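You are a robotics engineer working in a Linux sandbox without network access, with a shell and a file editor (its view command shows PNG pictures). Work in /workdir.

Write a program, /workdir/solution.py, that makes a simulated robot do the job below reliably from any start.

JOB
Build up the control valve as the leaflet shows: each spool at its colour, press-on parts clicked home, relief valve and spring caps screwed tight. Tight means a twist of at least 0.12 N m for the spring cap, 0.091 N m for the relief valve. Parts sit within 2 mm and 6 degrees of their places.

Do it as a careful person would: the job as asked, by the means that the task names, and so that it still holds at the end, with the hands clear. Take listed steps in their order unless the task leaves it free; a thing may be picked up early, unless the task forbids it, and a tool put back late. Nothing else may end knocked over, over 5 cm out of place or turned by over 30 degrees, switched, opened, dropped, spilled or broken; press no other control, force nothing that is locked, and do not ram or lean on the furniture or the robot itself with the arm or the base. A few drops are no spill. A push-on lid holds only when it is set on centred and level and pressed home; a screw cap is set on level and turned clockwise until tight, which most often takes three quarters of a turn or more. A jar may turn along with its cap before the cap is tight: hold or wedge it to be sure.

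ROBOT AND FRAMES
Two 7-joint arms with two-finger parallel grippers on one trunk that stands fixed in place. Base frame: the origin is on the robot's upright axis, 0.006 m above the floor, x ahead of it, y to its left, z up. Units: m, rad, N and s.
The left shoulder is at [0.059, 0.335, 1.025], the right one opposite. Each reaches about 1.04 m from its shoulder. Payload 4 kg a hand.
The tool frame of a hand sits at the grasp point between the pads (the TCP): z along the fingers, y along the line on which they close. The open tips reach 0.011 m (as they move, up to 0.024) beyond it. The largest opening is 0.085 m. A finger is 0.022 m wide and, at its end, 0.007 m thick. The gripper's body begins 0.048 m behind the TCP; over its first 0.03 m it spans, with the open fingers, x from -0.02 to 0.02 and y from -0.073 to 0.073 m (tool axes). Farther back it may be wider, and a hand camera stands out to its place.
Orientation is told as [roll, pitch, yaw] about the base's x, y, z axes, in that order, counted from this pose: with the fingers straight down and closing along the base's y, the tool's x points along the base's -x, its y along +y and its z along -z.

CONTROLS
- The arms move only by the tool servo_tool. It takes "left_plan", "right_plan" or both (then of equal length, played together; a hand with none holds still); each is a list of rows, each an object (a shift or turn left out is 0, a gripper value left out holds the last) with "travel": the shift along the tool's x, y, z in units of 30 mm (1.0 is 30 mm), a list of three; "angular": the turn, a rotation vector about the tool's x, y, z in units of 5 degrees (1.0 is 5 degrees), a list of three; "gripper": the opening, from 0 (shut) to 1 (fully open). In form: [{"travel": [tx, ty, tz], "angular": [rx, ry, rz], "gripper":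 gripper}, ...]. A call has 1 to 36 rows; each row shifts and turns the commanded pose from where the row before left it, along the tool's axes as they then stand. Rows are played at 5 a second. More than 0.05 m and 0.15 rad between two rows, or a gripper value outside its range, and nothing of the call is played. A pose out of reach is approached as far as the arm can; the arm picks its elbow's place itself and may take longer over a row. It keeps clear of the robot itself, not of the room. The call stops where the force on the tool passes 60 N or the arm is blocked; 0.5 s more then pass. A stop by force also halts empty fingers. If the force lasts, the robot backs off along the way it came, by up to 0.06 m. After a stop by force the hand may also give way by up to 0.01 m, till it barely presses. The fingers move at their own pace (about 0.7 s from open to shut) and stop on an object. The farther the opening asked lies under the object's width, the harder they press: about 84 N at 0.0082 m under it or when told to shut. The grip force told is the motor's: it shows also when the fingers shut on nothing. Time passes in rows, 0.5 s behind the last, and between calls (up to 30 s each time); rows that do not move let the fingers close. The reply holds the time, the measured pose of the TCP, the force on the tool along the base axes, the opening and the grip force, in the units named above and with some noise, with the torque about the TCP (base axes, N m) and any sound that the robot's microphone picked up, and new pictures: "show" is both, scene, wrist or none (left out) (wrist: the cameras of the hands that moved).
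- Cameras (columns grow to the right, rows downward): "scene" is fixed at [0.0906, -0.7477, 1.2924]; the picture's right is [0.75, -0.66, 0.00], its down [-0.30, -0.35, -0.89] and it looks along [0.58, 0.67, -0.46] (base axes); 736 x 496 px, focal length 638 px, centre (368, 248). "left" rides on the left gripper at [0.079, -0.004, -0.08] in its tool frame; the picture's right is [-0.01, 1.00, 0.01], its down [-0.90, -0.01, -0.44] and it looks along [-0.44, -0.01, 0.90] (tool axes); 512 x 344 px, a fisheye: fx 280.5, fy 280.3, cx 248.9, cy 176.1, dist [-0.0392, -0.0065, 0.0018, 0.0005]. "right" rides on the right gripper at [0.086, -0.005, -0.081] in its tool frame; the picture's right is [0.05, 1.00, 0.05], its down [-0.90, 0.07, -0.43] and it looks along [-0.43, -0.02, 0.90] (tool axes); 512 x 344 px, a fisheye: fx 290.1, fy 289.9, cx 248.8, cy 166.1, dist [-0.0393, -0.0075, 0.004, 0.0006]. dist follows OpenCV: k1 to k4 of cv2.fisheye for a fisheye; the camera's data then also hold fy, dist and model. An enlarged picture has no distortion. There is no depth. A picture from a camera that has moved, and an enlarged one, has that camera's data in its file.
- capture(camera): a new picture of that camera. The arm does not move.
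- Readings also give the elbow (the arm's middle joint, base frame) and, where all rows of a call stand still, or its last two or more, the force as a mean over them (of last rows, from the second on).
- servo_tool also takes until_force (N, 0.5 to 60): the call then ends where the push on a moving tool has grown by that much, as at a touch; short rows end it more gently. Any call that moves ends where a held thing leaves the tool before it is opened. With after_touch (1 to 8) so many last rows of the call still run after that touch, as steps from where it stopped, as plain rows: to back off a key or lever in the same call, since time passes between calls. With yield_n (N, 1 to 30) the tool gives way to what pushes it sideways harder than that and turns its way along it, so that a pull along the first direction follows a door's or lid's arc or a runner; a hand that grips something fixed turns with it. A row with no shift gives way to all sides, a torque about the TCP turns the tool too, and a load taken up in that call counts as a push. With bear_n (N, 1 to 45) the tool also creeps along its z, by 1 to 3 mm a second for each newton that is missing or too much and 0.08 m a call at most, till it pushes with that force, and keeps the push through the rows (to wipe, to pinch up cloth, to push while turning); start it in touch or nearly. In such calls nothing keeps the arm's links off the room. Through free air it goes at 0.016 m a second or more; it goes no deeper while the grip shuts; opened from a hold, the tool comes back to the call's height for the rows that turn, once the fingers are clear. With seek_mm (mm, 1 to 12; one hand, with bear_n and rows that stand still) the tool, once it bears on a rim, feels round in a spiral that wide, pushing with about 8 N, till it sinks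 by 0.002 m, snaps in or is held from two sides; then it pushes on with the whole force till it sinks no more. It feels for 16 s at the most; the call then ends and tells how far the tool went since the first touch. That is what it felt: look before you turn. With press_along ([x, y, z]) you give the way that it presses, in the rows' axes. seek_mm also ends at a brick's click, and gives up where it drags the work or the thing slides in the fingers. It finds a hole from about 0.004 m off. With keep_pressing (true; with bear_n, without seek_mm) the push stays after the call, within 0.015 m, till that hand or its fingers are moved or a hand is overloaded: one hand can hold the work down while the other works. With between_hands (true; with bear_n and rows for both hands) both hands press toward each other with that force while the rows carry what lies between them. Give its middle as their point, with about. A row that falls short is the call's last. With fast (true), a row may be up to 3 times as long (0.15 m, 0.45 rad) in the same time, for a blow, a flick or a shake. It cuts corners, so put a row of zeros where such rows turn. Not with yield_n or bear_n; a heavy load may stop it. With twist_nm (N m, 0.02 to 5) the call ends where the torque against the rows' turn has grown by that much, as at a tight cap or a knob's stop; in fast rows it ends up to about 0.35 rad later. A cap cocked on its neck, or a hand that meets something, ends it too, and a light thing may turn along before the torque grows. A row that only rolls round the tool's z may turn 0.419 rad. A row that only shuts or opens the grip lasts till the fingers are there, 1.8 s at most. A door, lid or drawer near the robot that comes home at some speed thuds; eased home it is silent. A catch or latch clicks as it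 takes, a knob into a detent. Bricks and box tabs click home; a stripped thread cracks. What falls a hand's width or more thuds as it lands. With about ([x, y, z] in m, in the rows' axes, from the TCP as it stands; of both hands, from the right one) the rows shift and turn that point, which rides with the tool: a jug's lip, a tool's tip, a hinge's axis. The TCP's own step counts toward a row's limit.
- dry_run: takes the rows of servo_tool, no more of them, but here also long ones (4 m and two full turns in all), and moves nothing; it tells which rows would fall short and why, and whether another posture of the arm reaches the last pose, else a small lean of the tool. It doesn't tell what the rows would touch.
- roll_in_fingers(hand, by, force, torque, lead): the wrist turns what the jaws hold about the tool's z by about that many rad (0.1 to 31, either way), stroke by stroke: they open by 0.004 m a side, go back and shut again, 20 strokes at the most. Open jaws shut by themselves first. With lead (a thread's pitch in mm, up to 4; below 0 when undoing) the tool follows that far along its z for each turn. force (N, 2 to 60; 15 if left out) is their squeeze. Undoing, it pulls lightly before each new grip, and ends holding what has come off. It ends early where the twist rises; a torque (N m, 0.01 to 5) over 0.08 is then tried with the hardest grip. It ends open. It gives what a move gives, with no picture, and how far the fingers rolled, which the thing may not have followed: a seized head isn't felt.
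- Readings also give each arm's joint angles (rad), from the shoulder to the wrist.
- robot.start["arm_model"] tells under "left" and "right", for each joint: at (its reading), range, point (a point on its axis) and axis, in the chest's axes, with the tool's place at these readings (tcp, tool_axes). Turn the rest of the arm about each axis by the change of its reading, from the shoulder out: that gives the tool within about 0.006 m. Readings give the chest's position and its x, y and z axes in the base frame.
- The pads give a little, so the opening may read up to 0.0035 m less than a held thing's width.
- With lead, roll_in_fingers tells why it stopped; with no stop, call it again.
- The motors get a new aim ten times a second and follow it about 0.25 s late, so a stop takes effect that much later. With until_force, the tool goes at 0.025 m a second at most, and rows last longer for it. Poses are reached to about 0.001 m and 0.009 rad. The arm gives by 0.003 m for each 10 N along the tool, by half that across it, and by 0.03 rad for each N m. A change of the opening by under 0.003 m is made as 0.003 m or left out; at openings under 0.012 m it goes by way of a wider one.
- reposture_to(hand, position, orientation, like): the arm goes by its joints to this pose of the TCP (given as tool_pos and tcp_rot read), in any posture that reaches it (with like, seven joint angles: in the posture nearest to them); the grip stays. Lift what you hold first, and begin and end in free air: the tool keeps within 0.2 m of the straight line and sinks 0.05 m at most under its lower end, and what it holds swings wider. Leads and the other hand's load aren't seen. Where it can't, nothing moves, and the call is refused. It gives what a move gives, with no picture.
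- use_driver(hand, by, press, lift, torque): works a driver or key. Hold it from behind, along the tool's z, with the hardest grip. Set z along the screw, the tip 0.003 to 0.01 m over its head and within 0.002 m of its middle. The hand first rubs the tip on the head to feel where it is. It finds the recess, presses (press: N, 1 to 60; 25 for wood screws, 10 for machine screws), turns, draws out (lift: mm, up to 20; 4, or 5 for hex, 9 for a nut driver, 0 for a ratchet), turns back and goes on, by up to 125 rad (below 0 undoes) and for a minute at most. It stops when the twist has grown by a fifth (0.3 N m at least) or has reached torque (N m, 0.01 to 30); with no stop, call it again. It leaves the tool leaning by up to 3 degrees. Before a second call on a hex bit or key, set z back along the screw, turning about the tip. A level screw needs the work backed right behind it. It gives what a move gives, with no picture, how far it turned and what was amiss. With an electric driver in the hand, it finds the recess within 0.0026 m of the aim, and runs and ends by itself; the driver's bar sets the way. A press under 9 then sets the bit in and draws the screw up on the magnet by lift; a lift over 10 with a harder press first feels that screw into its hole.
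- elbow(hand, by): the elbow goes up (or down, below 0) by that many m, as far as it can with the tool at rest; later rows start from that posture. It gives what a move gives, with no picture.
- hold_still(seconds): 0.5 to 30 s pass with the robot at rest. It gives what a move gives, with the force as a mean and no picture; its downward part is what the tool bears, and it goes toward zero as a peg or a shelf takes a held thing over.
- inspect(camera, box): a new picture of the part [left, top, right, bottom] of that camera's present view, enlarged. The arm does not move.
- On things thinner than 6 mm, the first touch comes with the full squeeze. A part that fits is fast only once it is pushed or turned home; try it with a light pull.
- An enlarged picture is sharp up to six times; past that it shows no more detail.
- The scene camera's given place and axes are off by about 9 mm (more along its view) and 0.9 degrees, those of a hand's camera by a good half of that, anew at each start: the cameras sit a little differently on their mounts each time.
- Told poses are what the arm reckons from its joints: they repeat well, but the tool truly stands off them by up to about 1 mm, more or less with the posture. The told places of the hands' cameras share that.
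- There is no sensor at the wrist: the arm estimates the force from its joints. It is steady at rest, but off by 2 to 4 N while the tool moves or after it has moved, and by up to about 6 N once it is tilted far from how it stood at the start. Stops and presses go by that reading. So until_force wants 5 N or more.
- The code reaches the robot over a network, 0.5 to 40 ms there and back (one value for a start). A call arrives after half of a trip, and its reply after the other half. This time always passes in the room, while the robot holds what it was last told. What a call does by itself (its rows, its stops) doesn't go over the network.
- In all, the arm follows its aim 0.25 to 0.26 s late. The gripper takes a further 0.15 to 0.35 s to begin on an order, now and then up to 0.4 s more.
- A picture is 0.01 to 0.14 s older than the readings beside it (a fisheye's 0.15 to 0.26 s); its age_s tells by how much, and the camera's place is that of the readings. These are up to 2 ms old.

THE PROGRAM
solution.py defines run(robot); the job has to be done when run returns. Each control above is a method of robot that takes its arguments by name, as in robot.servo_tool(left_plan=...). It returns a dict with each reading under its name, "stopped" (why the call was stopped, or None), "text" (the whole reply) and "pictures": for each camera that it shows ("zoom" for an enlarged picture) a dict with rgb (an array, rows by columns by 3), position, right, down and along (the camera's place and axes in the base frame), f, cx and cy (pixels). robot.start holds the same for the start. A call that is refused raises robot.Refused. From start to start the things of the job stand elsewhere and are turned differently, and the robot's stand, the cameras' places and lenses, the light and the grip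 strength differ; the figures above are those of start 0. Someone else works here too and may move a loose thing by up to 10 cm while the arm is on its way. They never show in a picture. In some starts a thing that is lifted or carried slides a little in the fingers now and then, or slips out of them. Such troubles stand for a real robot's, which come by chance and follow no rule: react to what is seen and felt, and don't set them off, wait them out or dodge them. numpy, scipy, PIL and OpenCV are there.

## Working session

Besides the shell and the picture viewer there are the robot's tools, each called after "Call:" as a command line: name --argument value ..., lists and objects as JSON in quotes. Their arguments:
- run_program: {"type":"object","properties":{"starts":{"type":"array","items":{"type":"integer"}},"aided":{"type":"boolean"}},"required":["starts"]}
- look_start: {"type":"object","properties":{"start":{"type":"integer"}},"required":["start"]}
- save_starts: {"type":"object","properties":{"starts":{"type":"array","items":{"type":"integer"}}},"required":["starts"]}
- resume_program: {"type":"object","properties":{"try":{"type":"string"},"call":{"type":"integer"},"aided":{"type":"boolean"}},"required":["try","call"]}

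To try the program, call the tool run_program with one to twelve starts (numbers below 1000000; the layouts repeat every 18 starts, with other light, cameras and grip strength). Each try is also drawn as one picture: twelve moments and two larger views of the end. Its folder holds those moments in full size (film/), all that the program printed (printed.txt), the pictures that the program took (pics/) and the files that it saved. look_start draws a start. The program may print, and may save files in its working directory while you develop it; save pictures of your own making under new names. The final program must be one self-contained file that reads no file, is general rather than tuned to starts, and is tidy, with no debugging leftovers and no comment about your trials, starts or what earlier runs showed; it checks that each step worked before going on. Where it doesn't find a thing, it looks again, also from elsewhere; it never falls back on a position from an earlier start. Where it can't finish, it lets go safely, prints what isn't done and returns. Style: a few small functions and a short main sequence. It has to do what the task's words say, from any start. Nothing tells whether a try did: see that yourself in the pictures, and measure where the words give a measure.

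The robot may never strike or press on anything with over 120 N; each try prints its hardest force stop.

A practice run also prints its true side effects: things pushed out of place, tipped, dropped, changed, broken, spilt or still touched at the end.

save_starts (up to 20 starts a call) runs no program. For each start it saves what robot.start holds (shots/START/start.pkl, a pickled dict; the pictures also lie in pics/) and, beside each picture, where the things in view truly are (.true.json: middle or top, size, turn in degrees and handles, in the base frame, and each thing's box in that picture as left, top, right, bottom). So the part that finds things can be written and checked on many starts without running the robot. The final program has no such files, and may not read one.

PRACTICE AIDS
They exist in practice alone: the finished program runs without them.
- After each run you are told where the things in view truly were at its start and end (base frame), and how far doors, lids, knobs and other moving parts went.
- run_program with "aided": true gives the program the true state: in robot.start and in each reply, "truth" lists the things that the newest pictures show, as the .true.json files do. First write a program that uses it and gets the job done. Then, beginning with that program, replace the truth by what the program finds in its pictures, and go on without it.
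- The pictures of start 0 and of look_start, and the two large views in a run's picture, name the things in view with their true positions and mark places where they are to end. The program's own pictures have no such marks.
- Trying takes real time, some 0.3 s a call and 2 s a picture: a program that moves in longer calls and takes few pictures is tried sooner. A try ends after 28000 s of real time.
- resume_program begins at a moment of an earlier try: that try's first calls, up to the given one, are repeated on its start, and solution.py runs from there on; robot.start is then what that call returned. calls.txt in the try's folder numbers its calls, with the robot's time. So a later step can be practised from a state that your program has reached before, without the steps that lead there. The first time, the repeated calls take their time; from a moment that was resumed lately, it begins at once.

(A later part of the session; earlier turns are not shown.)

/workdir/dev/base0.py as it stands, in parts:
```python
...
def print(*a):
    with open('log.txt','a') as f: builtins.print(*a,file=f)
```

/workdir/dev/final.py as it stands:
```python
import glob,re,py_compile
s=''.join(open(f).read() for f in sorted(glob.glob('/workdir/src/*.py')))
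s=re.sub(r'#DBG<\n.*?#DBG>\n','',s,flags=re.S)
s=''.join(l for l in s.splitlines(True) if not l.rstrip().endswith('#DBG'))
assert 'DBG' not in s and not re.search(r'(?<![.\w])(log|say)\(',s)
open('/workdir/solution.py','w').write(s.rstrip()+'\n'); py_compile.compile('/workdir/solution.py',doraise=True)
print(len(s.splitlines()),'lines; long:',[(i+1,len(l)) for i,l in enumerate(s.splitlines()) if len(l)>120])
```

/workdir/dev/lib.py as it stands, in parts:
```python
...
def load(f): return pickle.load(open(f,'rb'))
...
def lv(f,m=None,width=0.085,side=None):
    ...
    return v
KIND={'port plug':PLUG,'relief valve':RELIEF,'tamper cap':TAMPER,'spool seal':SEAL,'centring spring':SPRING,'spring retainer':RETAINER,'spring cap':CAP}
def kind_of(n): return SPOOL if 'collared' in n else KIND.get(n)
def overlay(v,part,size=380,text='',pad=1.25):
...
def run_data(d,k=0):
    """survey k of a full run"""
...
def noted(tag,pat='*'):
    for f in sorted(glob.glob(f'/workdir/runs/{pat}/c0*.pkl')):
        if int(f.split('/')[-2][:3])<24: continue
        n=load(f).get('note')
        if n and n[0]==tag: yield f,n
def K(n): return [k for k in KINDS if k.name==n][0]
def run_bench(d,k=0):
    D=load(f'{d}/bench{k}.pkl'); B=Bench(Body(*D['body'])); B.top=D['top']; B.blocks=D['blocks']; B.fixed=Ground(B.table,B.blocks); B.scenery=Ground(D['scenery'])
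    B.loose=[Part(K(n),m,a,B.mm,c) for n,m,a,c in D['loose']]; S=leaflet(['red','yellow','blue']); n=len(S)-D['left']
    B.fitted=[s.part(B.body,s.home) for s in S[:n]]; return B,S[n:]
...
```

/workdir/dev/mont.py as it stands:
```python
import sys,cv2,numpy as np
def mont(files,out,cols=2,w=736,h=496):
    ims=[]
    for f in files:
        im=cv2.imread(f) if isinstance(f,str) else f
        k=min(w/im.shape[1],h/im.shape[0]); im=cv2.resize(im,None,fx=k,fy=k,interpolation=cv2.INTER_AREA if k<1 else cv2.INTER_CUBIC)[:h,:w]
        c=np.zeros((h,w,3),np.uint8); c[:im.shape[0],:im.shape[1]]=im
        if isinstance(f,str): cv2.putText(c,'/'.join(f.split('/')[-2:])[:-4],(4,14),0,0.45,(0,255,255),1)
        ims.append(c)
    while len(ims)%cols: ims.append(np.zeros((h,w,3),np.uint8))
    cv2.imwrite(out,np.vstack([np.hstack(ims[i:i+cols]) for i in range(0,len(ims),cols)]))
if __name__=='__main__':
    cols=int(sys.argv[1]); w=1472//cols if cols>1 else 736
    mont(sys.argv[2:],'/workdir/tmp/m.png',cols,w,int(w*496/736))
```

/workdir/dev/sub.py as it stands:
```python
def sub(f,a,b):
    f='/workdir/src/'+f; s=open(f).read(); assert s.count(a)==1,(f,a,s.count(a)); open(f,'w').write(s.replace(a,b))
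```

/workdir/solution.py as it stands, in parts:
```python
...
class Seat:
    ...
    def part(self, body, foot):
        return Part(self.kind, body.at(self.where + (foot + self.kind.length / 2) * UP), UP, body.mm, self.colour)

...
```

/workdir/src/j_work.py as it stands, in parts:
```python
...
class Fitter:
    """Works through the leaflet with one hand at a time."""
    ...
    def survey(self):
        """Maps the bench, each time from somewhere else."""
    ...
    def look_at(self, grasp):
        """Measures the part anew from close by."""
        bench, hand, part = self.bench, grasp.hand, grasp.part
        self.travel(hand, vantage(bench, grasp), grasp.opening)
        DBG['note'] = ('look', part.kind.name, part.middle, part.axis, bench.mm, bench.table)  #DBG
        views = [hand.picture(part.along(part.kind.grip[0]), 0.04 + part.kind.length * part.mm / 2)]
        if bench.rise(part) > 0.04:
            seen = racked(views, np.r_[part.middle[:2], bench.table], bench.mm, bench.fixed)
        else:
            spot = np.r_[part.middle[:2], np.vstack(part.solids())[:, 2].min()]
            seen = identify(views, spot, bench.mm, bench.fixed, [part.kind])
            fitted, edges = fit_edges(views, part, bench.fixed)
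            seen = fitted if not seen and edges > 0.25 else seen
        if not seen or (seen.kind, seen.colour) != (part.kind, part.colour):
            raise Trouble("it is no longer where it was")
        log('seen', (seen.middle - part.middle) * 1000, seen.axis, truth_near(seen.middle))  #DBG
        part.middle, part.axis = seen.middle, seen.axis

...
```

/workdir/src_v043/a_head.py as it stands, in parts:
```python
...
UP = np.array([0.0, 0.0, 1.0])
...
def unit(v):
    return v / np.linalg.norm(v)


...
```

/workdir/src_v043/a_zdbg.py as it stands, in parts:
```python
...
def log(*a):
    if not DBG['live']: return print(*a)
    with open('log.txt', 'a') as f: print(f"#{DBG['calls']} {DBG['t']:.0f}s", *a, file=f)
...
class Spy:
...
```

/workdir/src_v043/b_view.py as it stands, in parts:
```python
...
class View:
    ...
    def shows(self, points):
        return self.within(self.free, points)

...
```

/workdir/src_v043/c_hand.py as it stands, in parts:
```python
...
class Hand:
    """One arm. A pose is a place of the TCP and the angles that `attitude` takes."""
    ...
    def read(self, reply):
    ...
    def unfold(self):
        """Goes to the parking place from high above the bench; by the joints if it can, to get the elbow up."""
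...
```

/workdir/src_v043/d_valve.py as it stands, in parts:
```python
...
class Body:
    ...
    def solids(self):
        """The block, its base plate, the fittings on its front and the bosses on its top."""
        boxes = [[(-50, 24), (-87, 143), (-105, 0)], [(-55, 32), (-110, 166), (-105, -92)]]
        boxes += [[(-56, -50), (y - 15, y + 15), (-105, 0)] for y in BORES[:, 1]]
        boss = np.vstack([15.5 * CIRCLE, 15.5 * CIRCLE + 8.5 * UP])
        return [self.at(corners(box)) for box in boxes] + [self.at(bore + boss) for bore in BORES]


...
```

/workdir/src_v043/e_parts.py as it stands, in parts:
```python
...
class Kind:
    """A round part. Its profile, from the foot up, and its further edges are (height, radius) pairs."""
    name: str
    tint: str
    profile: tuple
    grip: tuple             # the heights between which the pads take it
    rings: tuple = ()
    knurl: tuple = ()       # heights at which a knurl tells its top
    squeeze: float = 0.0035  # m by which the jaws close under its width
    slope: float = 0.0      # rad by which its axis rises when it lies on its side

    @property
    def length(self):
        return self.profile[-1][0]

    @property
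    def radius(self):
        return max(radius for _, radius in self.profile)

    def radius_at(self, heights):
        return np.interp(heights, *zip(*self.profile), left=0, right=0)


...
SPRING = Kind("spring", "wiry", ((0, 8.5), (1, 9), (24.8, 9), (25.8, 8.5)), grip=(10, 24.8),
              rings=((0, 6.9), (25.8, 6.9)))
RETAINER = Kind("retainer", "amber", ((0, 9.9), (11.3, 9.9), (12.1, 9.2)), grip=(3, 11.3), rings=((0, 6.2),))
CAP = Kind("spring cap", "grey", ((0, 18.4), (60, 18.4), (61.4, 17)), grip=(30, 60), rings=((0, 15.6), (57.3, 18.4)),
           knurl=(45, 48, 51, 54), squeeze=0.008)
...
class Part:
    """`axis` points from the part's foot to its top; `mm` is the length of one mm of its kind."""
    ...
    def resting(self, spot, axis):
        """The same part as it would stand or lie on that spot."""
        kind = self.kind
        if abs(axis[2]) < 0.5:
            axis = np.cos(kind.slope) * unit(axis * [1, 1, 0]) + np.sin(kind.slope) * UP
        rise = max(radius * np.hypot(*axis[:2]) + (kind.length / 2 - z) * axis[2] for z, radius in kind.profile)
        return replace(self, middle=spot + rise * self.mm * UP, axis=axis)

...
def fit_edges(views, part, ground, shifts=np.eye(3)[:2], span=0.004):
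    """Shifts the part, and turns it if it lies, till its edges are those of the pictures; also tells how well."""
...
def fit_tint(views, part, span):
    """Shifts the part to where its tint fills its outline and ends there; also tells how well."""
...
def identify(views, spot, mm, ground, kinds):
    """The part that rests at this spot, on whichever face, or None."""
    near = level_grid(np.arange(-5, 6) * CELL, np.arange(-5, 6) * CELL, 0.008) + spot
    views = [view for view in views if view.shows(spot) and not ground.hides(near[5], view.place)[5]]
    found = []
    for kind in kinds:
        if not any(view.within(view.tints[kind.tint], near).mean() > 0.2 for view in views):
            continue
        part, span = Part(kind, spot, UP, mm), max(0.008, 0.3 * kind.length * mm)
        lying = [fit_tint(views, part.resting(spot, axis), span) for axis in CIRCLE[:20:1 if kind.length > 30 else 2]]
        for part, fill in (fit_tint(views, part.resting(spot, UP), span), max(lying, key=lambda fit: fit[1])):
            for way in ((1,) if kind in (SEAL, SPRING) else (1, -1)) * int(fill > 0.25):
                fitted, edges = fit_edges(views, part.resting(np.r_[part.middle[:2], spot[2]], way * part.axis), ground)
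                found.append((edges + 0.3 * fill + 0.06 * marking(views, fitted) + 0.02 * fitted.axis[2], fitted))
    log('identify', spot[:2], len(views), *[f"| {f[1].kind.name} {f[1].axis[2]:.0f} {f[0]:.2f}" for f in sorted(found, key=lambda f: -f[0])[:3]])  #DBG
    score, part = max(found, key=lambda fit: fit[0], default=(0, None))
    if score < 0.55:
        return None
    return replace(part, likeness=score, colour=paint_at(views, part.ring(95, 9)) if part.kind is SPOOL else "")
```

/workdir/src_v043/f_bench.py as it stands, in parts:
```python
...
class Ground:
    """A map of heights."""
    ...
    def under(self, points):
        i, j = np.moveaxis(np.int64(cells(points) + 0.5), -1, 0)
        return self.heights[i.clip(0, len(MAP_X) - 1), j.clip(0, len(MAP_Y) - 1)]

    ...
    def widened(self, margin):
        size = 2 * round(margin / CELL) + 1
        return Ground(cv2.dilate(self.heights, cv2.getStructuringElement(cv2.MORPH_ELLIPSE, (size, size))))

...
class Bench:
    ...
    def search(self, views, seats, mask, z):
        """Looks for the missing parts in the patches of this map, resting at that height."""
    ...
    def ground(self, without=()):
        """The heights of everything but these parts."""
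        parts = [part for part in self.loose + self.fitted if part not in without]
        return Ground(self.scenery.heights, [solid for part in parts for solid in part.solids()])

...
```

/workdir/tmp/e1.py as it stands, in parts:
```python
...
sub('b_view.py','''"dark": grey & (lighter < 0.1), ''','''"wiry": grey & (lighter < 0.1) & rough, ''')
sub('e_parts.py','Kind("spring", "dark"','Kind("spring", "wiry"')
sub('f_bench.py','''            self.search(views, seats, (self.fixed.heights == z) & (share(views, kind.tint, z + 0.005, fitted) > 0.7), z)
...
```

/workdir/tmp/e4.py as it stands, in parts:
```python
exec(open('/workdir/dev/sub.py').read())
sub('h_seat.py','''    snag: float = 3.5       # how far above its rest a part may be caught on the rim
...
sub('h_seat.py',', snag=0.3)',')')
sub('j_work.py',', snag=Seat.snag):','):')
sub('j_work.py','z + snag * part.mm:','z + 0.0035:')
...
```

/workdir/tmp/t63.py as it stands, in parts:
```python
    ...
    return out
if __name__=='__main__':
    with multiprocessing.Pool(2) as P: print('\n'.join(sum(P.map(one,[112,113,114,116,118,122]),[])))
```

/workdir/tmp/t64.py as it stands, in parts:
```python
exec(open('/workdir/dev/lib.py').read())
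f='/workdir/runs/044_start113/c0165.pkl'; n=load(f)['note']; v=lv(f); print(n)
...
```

View /workdir/tmp/m.png

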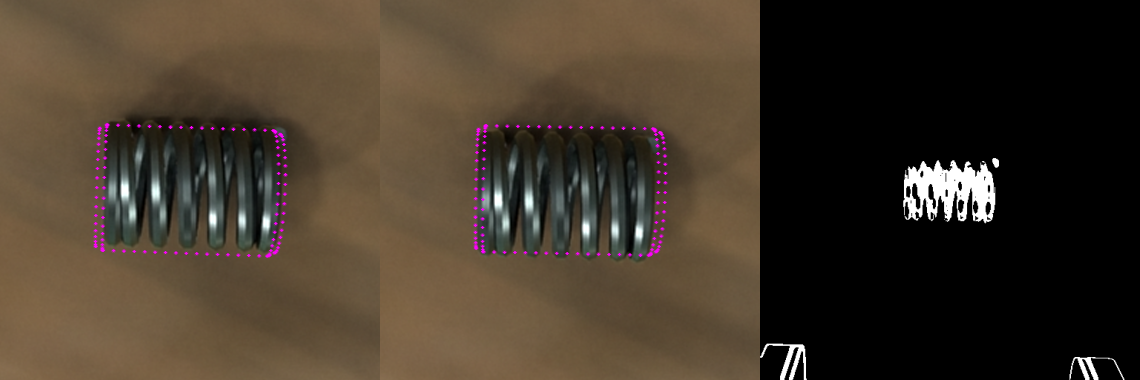

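```bash
cd /workdir && cat > tmp/t65.py <<'E'
exec(open('/workdir/dev/lib.py').read())
import multiprocessing,collections,io,contextlib
cv2.setNumThreads(1)
def one(a):
    f,n=a; d=os.path.dirname(f)
    if n[1] in ('spool','relief valve'): return None
    B,S=run_bench(d,0); v=lv(f)
    p=Part(K(n[1]),n[2],n[3],n[4]); spot=np.r_[p.middle[:2],np.vstack(p.solids())[:,2].min()]
    with contextlib.redirect_stdout(io.StringIO()): s=identify([v],spot,B.mm,B.fixed,[p.kind])
    q,e=fit_edges([v],p,B.fixed); fill=fit_tint([v],q,0.002)[1]
    side=unit(v.told_axes[0]*[1,1,0]); out=[]
    for sg in (-1,1):
        o=replace(p,middle=p.middle+sg*side*(0.008+2*np.hypot(p.kind.radius,p.kind.length/2)*p.mm*0.8))
        if p.kind is not CAP and B.ground().widened(0.016).under(o.middle)<B.table+0.003:
            o,e2=fit_edges([v],o,B.fixed); out.append((e2,fit_tint([v],o,0.002)[1]))
    return f,n[1],abs(p.axis[2])>0.5,s.likeness if s else 0,e,fill,out
if __name__=='__main__':
    L=[*noted('look','03[6-9]*'),*noted('look','04[0-4]*')]; print(len(L))
    with multiprocessing.Pool(2) as P: R=[r for r in P.map(one,L,8) if r]
    pickle.dump(R,open('tmp/t65.pkl','wb'))
    G=collections.defaultdict(list)
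    for r in R: G[r[1:3]].append(r)
    for k,g in sorted(G.items()):
        a=np.array([r[3:6] for r in g]); o=np.array(sum([r[6] for r in g],[]) or [(0,0)])
        print(k,len(g),'id',np.percentile(a[:,0],[0,5,50]).round(2),'edge',np.percentile(a[:,1],[0,5,50]).round(2),'fill',np.percentile(a[:,2],[0,5,50]).round(2),'| empty',len(o),np.percentile(o,[50,99,100],axis=0).T.round(2).tolist())
    for r in R:
        if not r[3]: print(r[0][14:],r[1],r[2],round(r[4],2),round(r[5],2))
E
time python3 tmp/t65.py
```

```text
837
('port plug', np.False_) 9 id [0.68 0.68 0.74] edge [0.19 0.27 0.46] fill [-1. -1. -1.] | empty 18 [[0.05, 0.08, 0.08], [-1.0, -1.0, -1.0]]
('port plug', np.True_) 90 id [0.6  0.73 0.77] edge [0.39 0.42 0.45] fill [-1. -1. -1.] | empty 170 [[0.05, 0.1, 0.11], [-1.0, -1.0, -1.0]]
('retainer', np.False_) 1 id [0.69 0.69 0.69] edge [0.39 0.39 0.39] fill [-1. -1. -1.] | empty 2 [[0.07, 0.09, 0.09], [-1.0, -1.0, -1.0]]
('retainer', np.True_) 108 id [0.6  0.7  0.78] edge [0.36 0.39 0.46] fill [-1. -1. -1.] | empty 73 [[0.09, 0.14, 0.14], [-1.0, -1.0, -1.0]]
('seal', np.True_) 143 id [0.69 0.72 0.77] edge [0.5  0.52 0.56] fill [-1. -1. -1.] | empty 129 [[0.1, 0.14, 0.14], [-1.0, -1.0, -1.0]]
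('spring', np.False_) 8 id [0. 0. 0.] edge [0.25 0.25 0.28] fill [-1. -1. -1.] | empty 16 [[0.14, 0.27, 0.27], [-1.0, -1.0, -1.0]]
('spring', np.True_) 105 id [0.6  0.62 0.69] edge [0.37 0.37 0.44] fill [-1. -1. -1.] | empty 193 [[0.05, 0.11, 0.12], [-1.0, -1.0, -1.0]]
('spring cap', np.False_) 141 id [0.   0.76 0.82] edge [0.11 0.41 0.49] fill [-1. -1. -1.] | empty 1 [[0.0, 0.0, 0.0], [0.0, 0.0, 0.0]]
('spring cap', np.True_) 24 id [0.   0.68 0.81] edge [0.43 0.43 0.49] fill [-1. -1. -1.] | empty 1 [[0.0, 0.0, 0.0], [0.0, 0.0, 0.0]]
('tamper cap', np.False_) 11 id [0.57 0.6  0.68] edge [0.34 0.34 0.38] fill [-1. -1. -1.] | empty 22 [[0.07, 0.16, 0.16], [-1.0, -1.0, -1.0]]
('tamper cap', np.True_) 53 id [0.73 0.76 0.79] edge [0.41 0.44 0.47] fill [-1. -1. -1.] | empty 98 [[0.06, 0.11, 0.11], [-1.0, -1.0, -1.0]]
036_start58/c0605.pkl spring cap True 0.43 -1.0
042_start112/c0486.pkl spring cap False 0.11 -1.0
044_start112/c0150.pkl spring False 0.25 -1.0
044_start113/c0165.pkl spring False 0.25 -1.0
044_start116/c0161.pkl spring False 0.28 -1.0
044_start116/c0174.pkl spring False 0.28 -1.0
044_start118/c0154.pkl spring False 0.32 -1.0
044_start118/c0168.pkl spring False 0.28 -1.0
real	0m56.057s
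user	1m41.263s
sys	0m6.867s
```

```bash
cd /workdir && python3 - <<'E'
import glob,re,collections,numpy as np
G=collections.defaultdict(list)
for f in glob.glob('runs/03[6-9]*/log.txt')+glob.glob('runs/04*/log.txt'):
    for l in open(f):
        m=re.search(r'identify \[.*?\] (\d+) \| ([a-z ]+) (-?\d) ([\d.]+)',l)
        if m and int(m[1])>1: G[m[2],abs(int(m[3]))].append(float(m[4]))
for k,v in sorted(G.items()):
    print(k,len(v),np.histogram(v,np.arange(0.2,1.01,0.05))[0])
print(np.arange(0.2,1.0,0.05).round(2))
E
```

```text
('port plug', 0) 12 [0 1 1 4 2 0 0 0 0 1 3 0 0 0 0 0]
('port plug', 1) 144 [ 0  1  2  2  1  0  0  0  0  0  4 24 58 50  2  0]
('retainer', 0) 19 [ 0  0  1 11  1  2  1  3  0  0  0  0  0  0  0  0]
('retainer', 1) 528 [  0   0   0   4   7   4   1   0   2   2   9  70 165 189  72   3]
('seal', 1) 353 [  0   0   0   0   1   4   0   1   0   6  51 164 125   1   0   0]
('spool', 0) 14 [0 0 0 0 0 2 0 3 9 0 0 0 0 0 0 0]
('spring', 0) 28 [0 2 1 2 2 0 0 2 9 9 1 0 0 0 0 0]
('spring', 1) 462 [  0   0   1   2   0   2   0   2  22  88 239 103   3   0   0   0]
('spring cap', 0) 537 [  0   2   1   1   1   0   2   1   0  11  95 201 196  26   0   0]
('spring cap', 1) 9 [0 0 0 1 0 0 0 0 1 0 0 1 4 1 1 0]
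('tamper cap', 0) 31 [ 0  0  1  0  3  2  3  1  0  5 16  0  0  0  0  0]
('tamper cap', 1) 76 [ 0  0  1  0  1  0  0  0  0  0  4 20 41  8  1  0]
[0.2  0.25 0.3  0.35 0.4  0.45 0.5  0.55 0.6  0.65 0.7  0.75 0.8  0.85
 0.9  0.95]
```

```bash
cd /workdir && sed -i 's/,0\.002)\[1\]/,0.004)[1]/g' tmp/t65.py && python3 tmp/t65.py && python3 - <<'E'
import pickle,numpy as np
R=pickle.load(open('/workdir/tmp/t65.pkl','rb'))
print('true', np.sort([r[4]+0.3*r[5] for r in R])[:14].round(2))
print('empty', np.sort([e+0.3*f for r in R for e,f in r[6]])[-10:].round(2))
E
cat > tmp/t66.py <<'E'
exec(open('/workdir/dev/lib.py').read())
ims=[]
for f,n in noted('look'):
    if n[1]=='spring' and abs(n[3][2])<0.5:
        v=lv(f); p=Part(K(n[1]),n[2],n[3],n[4]); q,e=fit_edges([v],p,Ground(0)); t,fl=fit_tint([v],q,0.004)
        ims.append(overlay(v,q,240,f'{f[14:-4]}\n{e:.2f} {fl:.2f} {(q.middle-p.middle)[:2]*1000} {np.degrees(np.cross(p.axis,q.axis)[2]):.0f}',1.6))
print(len(ims)); mont(ims[-18:],'tmp/m.png',6,240,240)
E
python3 tmp/t66.py
```

```text
837
('port plug', np.False_) 9 id [0.68 0.68 0.74] edge [0.19 0.27 0.46] fill [0.7  0.73 0.94] | empty 18 [[0.05, 0.08, 0.08], [-0.0, 0.0, 0.0]]
('port plug', np.True_) 90 id [0.6  0.73 0.77] edge [0.39 0.42 0.45] fill [0.61 0.88 1.  ] | empty 170 [[0.05, 0.1, 0.11], [-0.0, 0.0, 0.0]]
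('retainer', np.False_) 1 id [0.69 0.69 0.69] edge [0.39 0.39 0.39] fill [1. 1. 1.] | empty 2 [[0.07, 0.09, 0.09], [-0.11, -0.08, -0.08]]
('retainer', np.True_) 108 id [0.6  0.7  0.78] edge [0.36 0.39 0.46] fill [0.23 0.98 1.  ] | empty 73 [[0.09, 0.14, 0.14], [-0.17, 0.0, 0.0]]
('seal', np.True_) 143 id [0.69 0.72 0.77] edge [0.5  0.52 0.56] fill [0.42 0.57 0.66] | empty 129 [[0.1, 0.14, 0.14], [-0.15, -0.02, 0.0]]
('spring', np.False_) 8 id [0. 0. 0.] edge [0.25 0.25 0.28] fill [0.64 0.64 0.69] | empty 16 [[0.14, 0.27, 0.27], [-0.1, 0.0, 0.0]]
('spring', np.True_) 105 id [0.6  0.62 0.69] edge [0.37 0.37 0.44] fill [0.64 0.69 0.8 ] | empty 193 [[0.05, 0.11, 0.12], [-0.0, 0.0, 0.01]]
('spring cap', np.False_) 141 id [0.   0.76 0.82] edge [0.11 0.41 0.49] fill [-0.09  0.9   1.  ] | empty 1 [[0.0, 0.0, 0.0], [0.0, 0.0, 0.0]]
('spring cap', np.True_) 24 id [0.   0.68 0.81] edge [0.43 0.43 0.49] fill [0.72 0.76 0.99] | empty 1 [[0.0, 0.0, 0.0], [0.0, 0.0, 0.0]]
('tamper cap', np.False_) 11 id [0.57 0.6  0.68] edge [0.34 0.34 0.38] fill [0.75 0.87 1.  ] | empty 22 [[0.07, 0.16, 0.16], [-0.01, 0.0, 0.0]]
('tamper cap', np.True_) 53 id [0.73 0.76 0.79] edge [0.41 0.44 0.47] fill [0.96 0.98 1.  ] | empty 98 [[0.06, 0.11, 0.11], [-0.0, 0.0, 0.0]]
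036_start58/c0605.pkl spring cap True 0.43 0.72
042_start112/c0486.pkl spring cap False 0.11 -0.09
044_start112/c0150.pkl spring False 0.25 0.64
044_start113/c0165.pkl spring False 0.25 0.64
044_start116/c0161.pkl spring False 0.28 0.67
044_start116/c0174.pkl spring False 0.28 0.71
044_start118/c0154.pkl spring False 0.32 0.83
044_start118/c0168.pkl spring False 0.28 0.64
true [0.08 0.39 0.44 0.44 0.47 0.48 0.49 0.56 0.57 0.57 0.57 0.58 0.58 0.58]
empty [0.11 0.11 0.12 0.14 0.14 0.15 0.17 0.18 0.25 0.25]
15
```

View /workdir/tmp/m.png

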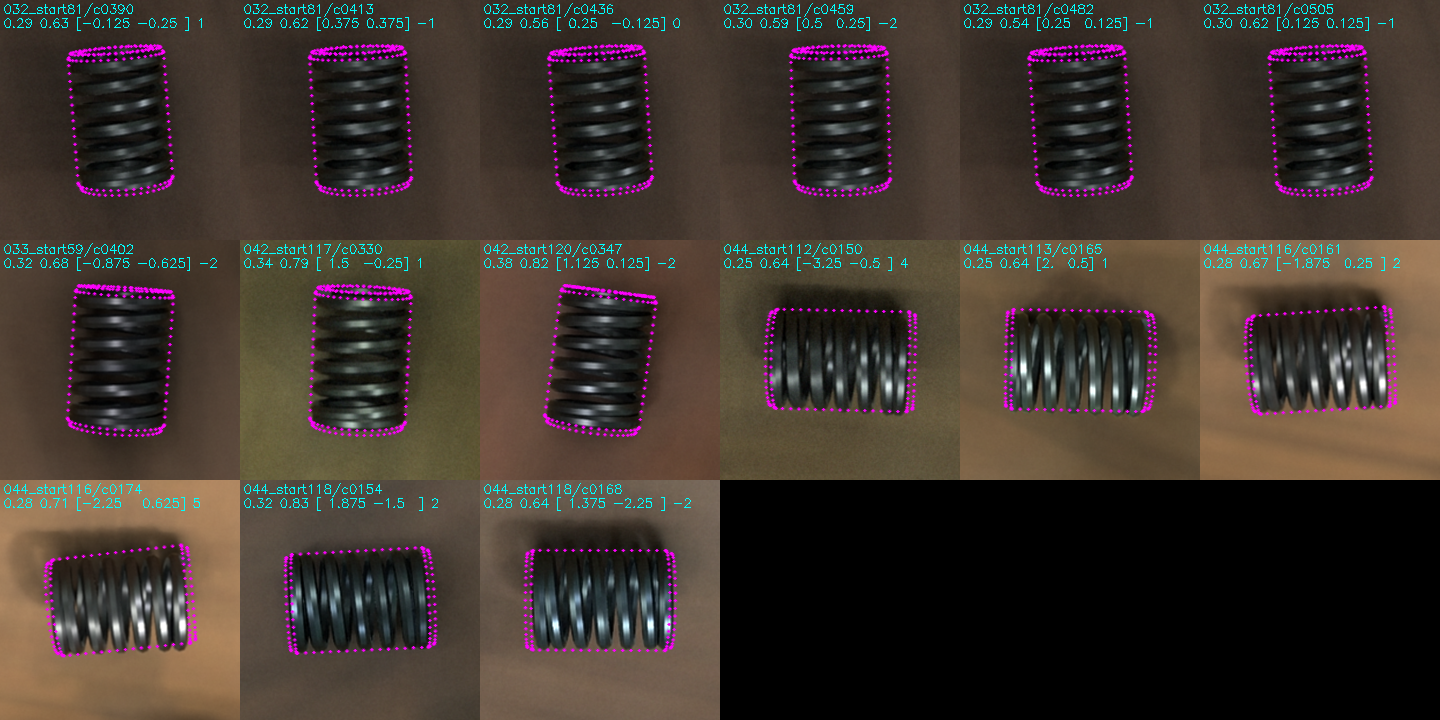

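```bash
cd /workdir && python3 - <<'E'
exec(open('/workdir/dev/sub.py').read())
sub('j_work.py','''            seen = fitted if not seen and edges > 0.25 else seen
''','''            if not seen and edges + 0.3 * fit_tint(views, fitted, 0.004)[1] > 0.35:
                seen = fitted
''')
E
cat > tmp/x_survey.py <<'E'


def run(robot):
    robot = Spy(robot)
    hands = [Hand(robot, side) for side in ("right", "left")]
    for hand in hands:
        hand.unfold()
    f = Fitter(hands); f.survey()
E
dev/build.sh tmp/x_survey.py; for s in 124 126 127 128; do echo == $s; cat runs/043_start$s/printed.txt; done
```

```text
== 124
spring cap: it does not go in
spring cap: it slipped out of the fingers
spring cap: it slipped out of the fingers
The valve is built up.
== 126
retainer: the fingers did not close on it
The valve is built up.
== 127
retainer: the fingers did not close on it
The valve is built up.
== 128
seal: the fingers did not close on it
The valve is built up.
```

Call:
run_program --starts '[132]' --aided true

```text
start 132: the program ran to its end; ended at 116 s after 54 calls; force stops 0; side effects: none; picture: runs/045_start132/film.png
truly, at the start (base frame, m): blue-collared spool middle [0.691, 0.28, 0.799], turned -56.0 degrees; centring spring middle [0.501, -0.313, 0.744], turned -130.0 degrees; yellow-collared spool middle [0.616, 0.22, 0.799], turned -127.0 degrees; centring spring middle [0.458, -0.314, 0.744], turned 36.0 degrees; red-collared spool middle [0.654, 0.25, 0.799], turned 158.0 degrees; centring spring middle [0.556, -0.013, 0.744], turned 29.0 degrees; port plug middle [0.603, -0.452, 0.743], turned -19.0 degrees; port plug middle [0.6, 0.351, 0.743], turned 142.0 degrees; relief valve middle [0.578, 0.19,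 0.803], turned 58.0 degrees; tamper cap middle [0.673, 0.38, 0.741], turned 45.0 degrees; spool seal middle [0.503, -0.055, 0.737], turned -58.0 degrees; spool seal middle [0.559, -0.158, 0.737], turned 152.0 degrees; spool seal middle [0.5, 0.07, 0.737], turned -17.0 degrees; spring retainer middle [0.451, -0.03, 0.738], turned 3.0 degrees; spring retainer middle [0.536, 0.381, 0.738], turned -10.0 degrees; spring retainer middle [0.847, 0.116, 0.738], turned -68.0 degrees
truly, at the end (base frame, m): blue-collared spool middle [0.691, 0.28, 0.799], turned -56.0 degrees; centring spring middle [0.501, -0.313, 0.744], turned -130.0 degrees; yellow-collared spool middle [0.616, 0.22, 0.799], turned -127.0 degrees; centring spring middle [0.458, -0.314, 0.744], turned 36.0 degrees; red-collared spool middle [0.654, 0.25, 0.799], turned 158.0 degrees; centring spring middle [0.556, -0.013, 0.744], turned 29.0 degrees; port plug middle [0.603, -0.452, 0.743], turned -19.0 degrees; port plug middle [0.6, 0.351, 0.743], turned 142.0 degrees; relief valve middle [0.578, 0.19, 0.803], turned 58.0 degrees; tamper cap middle [0.673, 0.38, 0.741], turned 45.0 degrees; spool seal middle [0.503, -0.055, 0.737], turned -58.0 degrees; spool seal middle [0.559, -0.158, 0.737], turned 152.0 degrees; spool seal middle [0.5, 0.07, 0.737], turned -17.0 degrees; spring retainer middle [0.451, -0.03, 0.738], turned 3.0 degrees; spring retainer middle [0.536, 0.381, 0.738], turned -10.0 degrees; spring retainer middle [0.847, 0.116, 0.738], turned -68.0 degrees
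```

```bash
cd /workdir && grep -E "identify|BENCH" runs/045_start132/log.txt | cut -c1-160
```

```text
#54 116s identify [ 0.45  -0.032] 3 | retainer 1 0.87 | retainer -1 0.70 | retainer 0 0.54
#54 116s identify [ 0.456 -0.316] 3 | spring 1 0.53 | spring 0 0.41
#54 116s identify [ 0.518 -0.272] 4 | spring cap 0 0.81 | spring cap 0 0.78 | spring cap -1 0.43
#54 116s identify [ 0.502 -0.056] 3 | seal 1 0.80 | seal 0 0.47
#54 116s identify [0.5   0.068] 4 | seal 1 0.76 | seal 0 0.43
#54 116s identify [ 0.5   -0.314] 4 | spring 1 0.59 | spring 0 0.42
#54 116s identify [0.534 0.38 ] 3 | retainer 1 0.87 | retainer -1 0.70 | retainer 0 0.54
#54 116s identify [ 0.558 -0.158] 3 | seal 1 0.78 | seal 0 0.54
#54 116s identify [ 0.556 -0.012] 2 | spring 1 0.67 | port plug 1 0.58 | port plug -1 0.48
#54 116s identify [0.6   0.352] 3 | port plug 1 0.85 | port plug -1 0.75 | port plug -0 0.59
#54 116s identify [ 0.602 -0.454] 2 | port plug 1 0.86 | port plug -1 0.79 | port plug -0 0.64
#54 116s identify [0.67 0.38] 4 | tamper cap 1 0.79 | tamper cap -1 0.68 | tamper cap 0 0.59
#54 116s identify [ 0.7   -0.234] 4 | spring cap 0 0.73 | spring cap 0 0.70 | spring cap -1 0.44
#54 116s identify [ 0.74 -0.47] 3 | spring cap 0 0.69 | spring cap 0 0.69 | spring cap -1 0.33
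#54 116s identify [0.846 0.116] 3 | retainer 1 0.93 | retainer -1 0.74 | retainer 0 0.59
#54 116s identify [ 1.016 -0.57 ] 1
#54 116s identify [ 0.456 -0.314] 3 | spring 1 0.54 | spring 0 0.44
#54 116s identify [ 1.016 -0.57 ] 1
#54 116s identify [ 0.454 -0.318] 3 | spring 1 0.53 | spring 0 0.44
#54 116s identify [ 1.016 -0.57 ] 1
#54 116s BENCH [2, 1, 1, 3, 3, 2, 3, 3] [('spring cap', array([-1., -0.,  0.])), ('spring cap', array([-0.7, -0.7,  0. ])), ('spring cap', array([-0.5,  0.9,  0
```

```bash
cd /workdir && cat > tmp/t67.py <<'E'
exec(open('/workdir/dev/lib.py').read())
d='/workdir/runs/045_start132'
views,body,parts,D=run_data(d); B,S=run_bench(d); ims=[]
for p in parts:
    if p.kind is SPRING and p.middle[1]<-0.2:
        p=p.resting(np.r_[p.middle[:2],B.table],UP)
        vs=[v for v in views if v.shows(p.middle)]
        q,e=fit_edges(vs,p,B.fixed); t,fl=fit_tint(vs,q,0.004); print(e,fl,(q.middle-p.middle)*1000)
        for v in vs:
            ims.append(overlay(v,q,200,f'{fit_edges([v],q,B.fixed,span=0.0004)[1]:.2f} {fit_tint([v],q,0.004)[1]:.2f}',1.8))
        for v in vs:
            rgb=v.rgb; t=v.tints; v.rgb=np.uint8(255*np.dstack([t['wiry'],t['grey'],t['wood']])); ims.append(overlay(v,q,200,'',1.8)); v.rgb=rgb
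mont(ims,'tmp/m.png',7,200,200)
E
python3 tmp/t67.py
```

```text
0.36551753371793955 0.7167882922415931 [ 0.125 -2.375  0.   ]
0.32668327075978476 0.751298694871366 [ 0.125 -2.125  0.   ]
```

View /workdir/tmp/m.png

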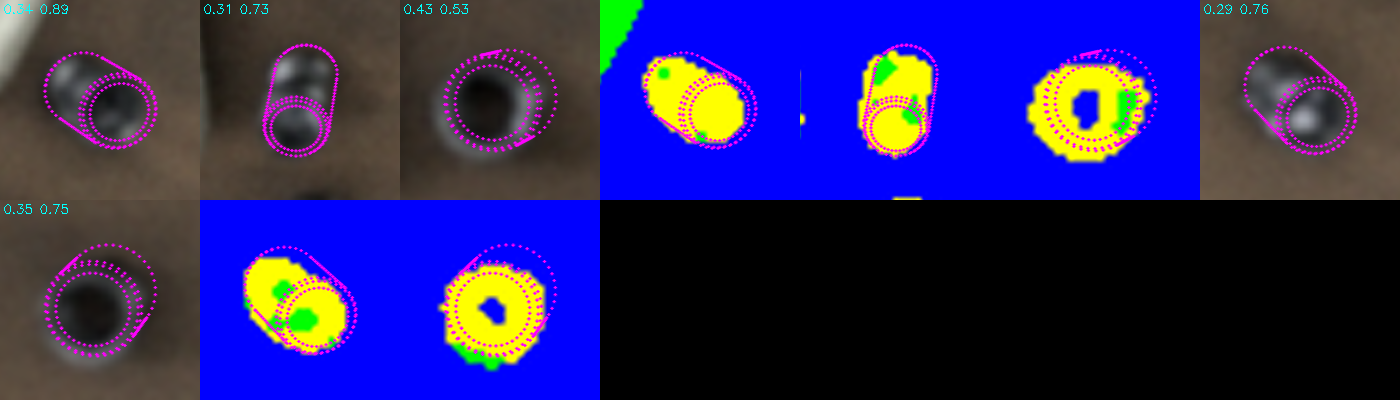

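```bash
cd /workdir && python3 - <<'E'
exec(open('/workdir/dev/sub.py').read())
sub('e_parts.py','''    slope: float = 0.0      # rad by which its axis rises when it lies on its side
''','''    slope: float = 0.0      # rad by which its axis rises when it lies on its side
    likeness: float = 0.55  # from which it counts as seen
''')
sub('e_parts.py','''rings=((0, 6.9), (25.8, 6.9)))''','''rings=((0, 6.9), (25.8, 6.9)), likeness=0.5)''')
sub('e_parts.py','''    if score < 0.55:''','''    if not part or score < part.kind.likeness:''')
E
python3 dev/final.py && cp solution.py tmp/final_v046.py && rm -rf src_v046 && cp -r src src_v046 && diff tmp/final_v043.py solution.py
```

```text
1516 lines; long: []
562a563
>     likeness: float = 0.55  # from which it counts as seen
586c587
<               rings=((0, 6.9), (25.8, 6.9)))
---
>               rings=((0, 6.9), (25.8, 6.9)), likeness=0.5)
712c713
<     if score < 0.55:
---
>     if not part or score < part.kind.likeness:
898c899
<     """A way for a hand to take a part where it is, or to leave it there from `fall` above."""
---
>     """A way for a hand to take or leave a part; it stays `fall` too high for its fingers to clear the bench."""
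998c999
< def cheapest(sources, goals):
---
> def cheapest(sources, goals, fall=0.0):
1001c1002
<              for key, take in source.items() if key in goal and not take.fall]
---
>              for key, take in source.items() if key in goal and take.fall <= fall]
1237c1238,1239
<             seen = fitted if not seen and edges > 0.25 else seen
---
>             if not seen and edges + 0.3 * fit_tint(views, fitted, 0.004)[1] > 0.35:
>                 seen = fitted
1250c1252
<         middle = (place + attitude(angles) @ grasp.hold.middle - hand.place) @ hand.axes * [1, 0, 1]
---
>         middle = (place - grasp.fall * UP + attitude(angles) @ grasp.hold.middle - hand.place) @ hand.axes * [1, 0, 1]
1284c1286
<         """Moves the handiest of these parts to a roomy spot, if a hand can."""
---
>         """Moves the handiest of these parts to a roomy spot; tells whether a hand could."""
1286,1287c1288,1289
<         for skew in (0, -0.25, 0.25, -0.5, 0.5, -0.75, 0.75):
<             _, take, leave = cheapest([takes(self.bench, self.hands, part, skew) for part in parts], goals)
---
>         for fall, skew in itertools.product((0, 0.004), (0, -0.25, 0.25, -0.5, 0.5, -0.75, 0.75)):
>             _, take, leave = cheapest([takes(self.bench, self.hands, part, skew) for part in parts], goals, fall)
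1291c1293,1305
<                 return self.relay(leave)
---
>                 self.relay(leave)
>                 return True
>         return False
> 
>     def set_free(self, parts):
>         """Moves one of these parts to a roomy spot, or else the nearest of the neighbours that hem them in."""
>         def gap(other):
>             return min(np.linalg.norm(other.middle - part.middle) for part in parts)
> 
>         if parts and not self.move_aside(parts):
>             for other in sorted(self.bench.loose, key=gap):
>                 if 0 < gap(other) < 0.09 and self.bench.rise(other) < 0.04 and self.move_aside([other]):
>                     break
1460,1461c1474,1475
<                 if attempt in (2, 4, 6) and not self.seated and any(map(seat.suits, self.bench.loose)):
<                     self.move_aside(list(filter(seat.suits, self.bench.loose)))
---
>                 if attempt in (2, 4, 6) and not self.seated:
>                     self.set_free(list(filter(seat.suits, self.bench.loose)))
```

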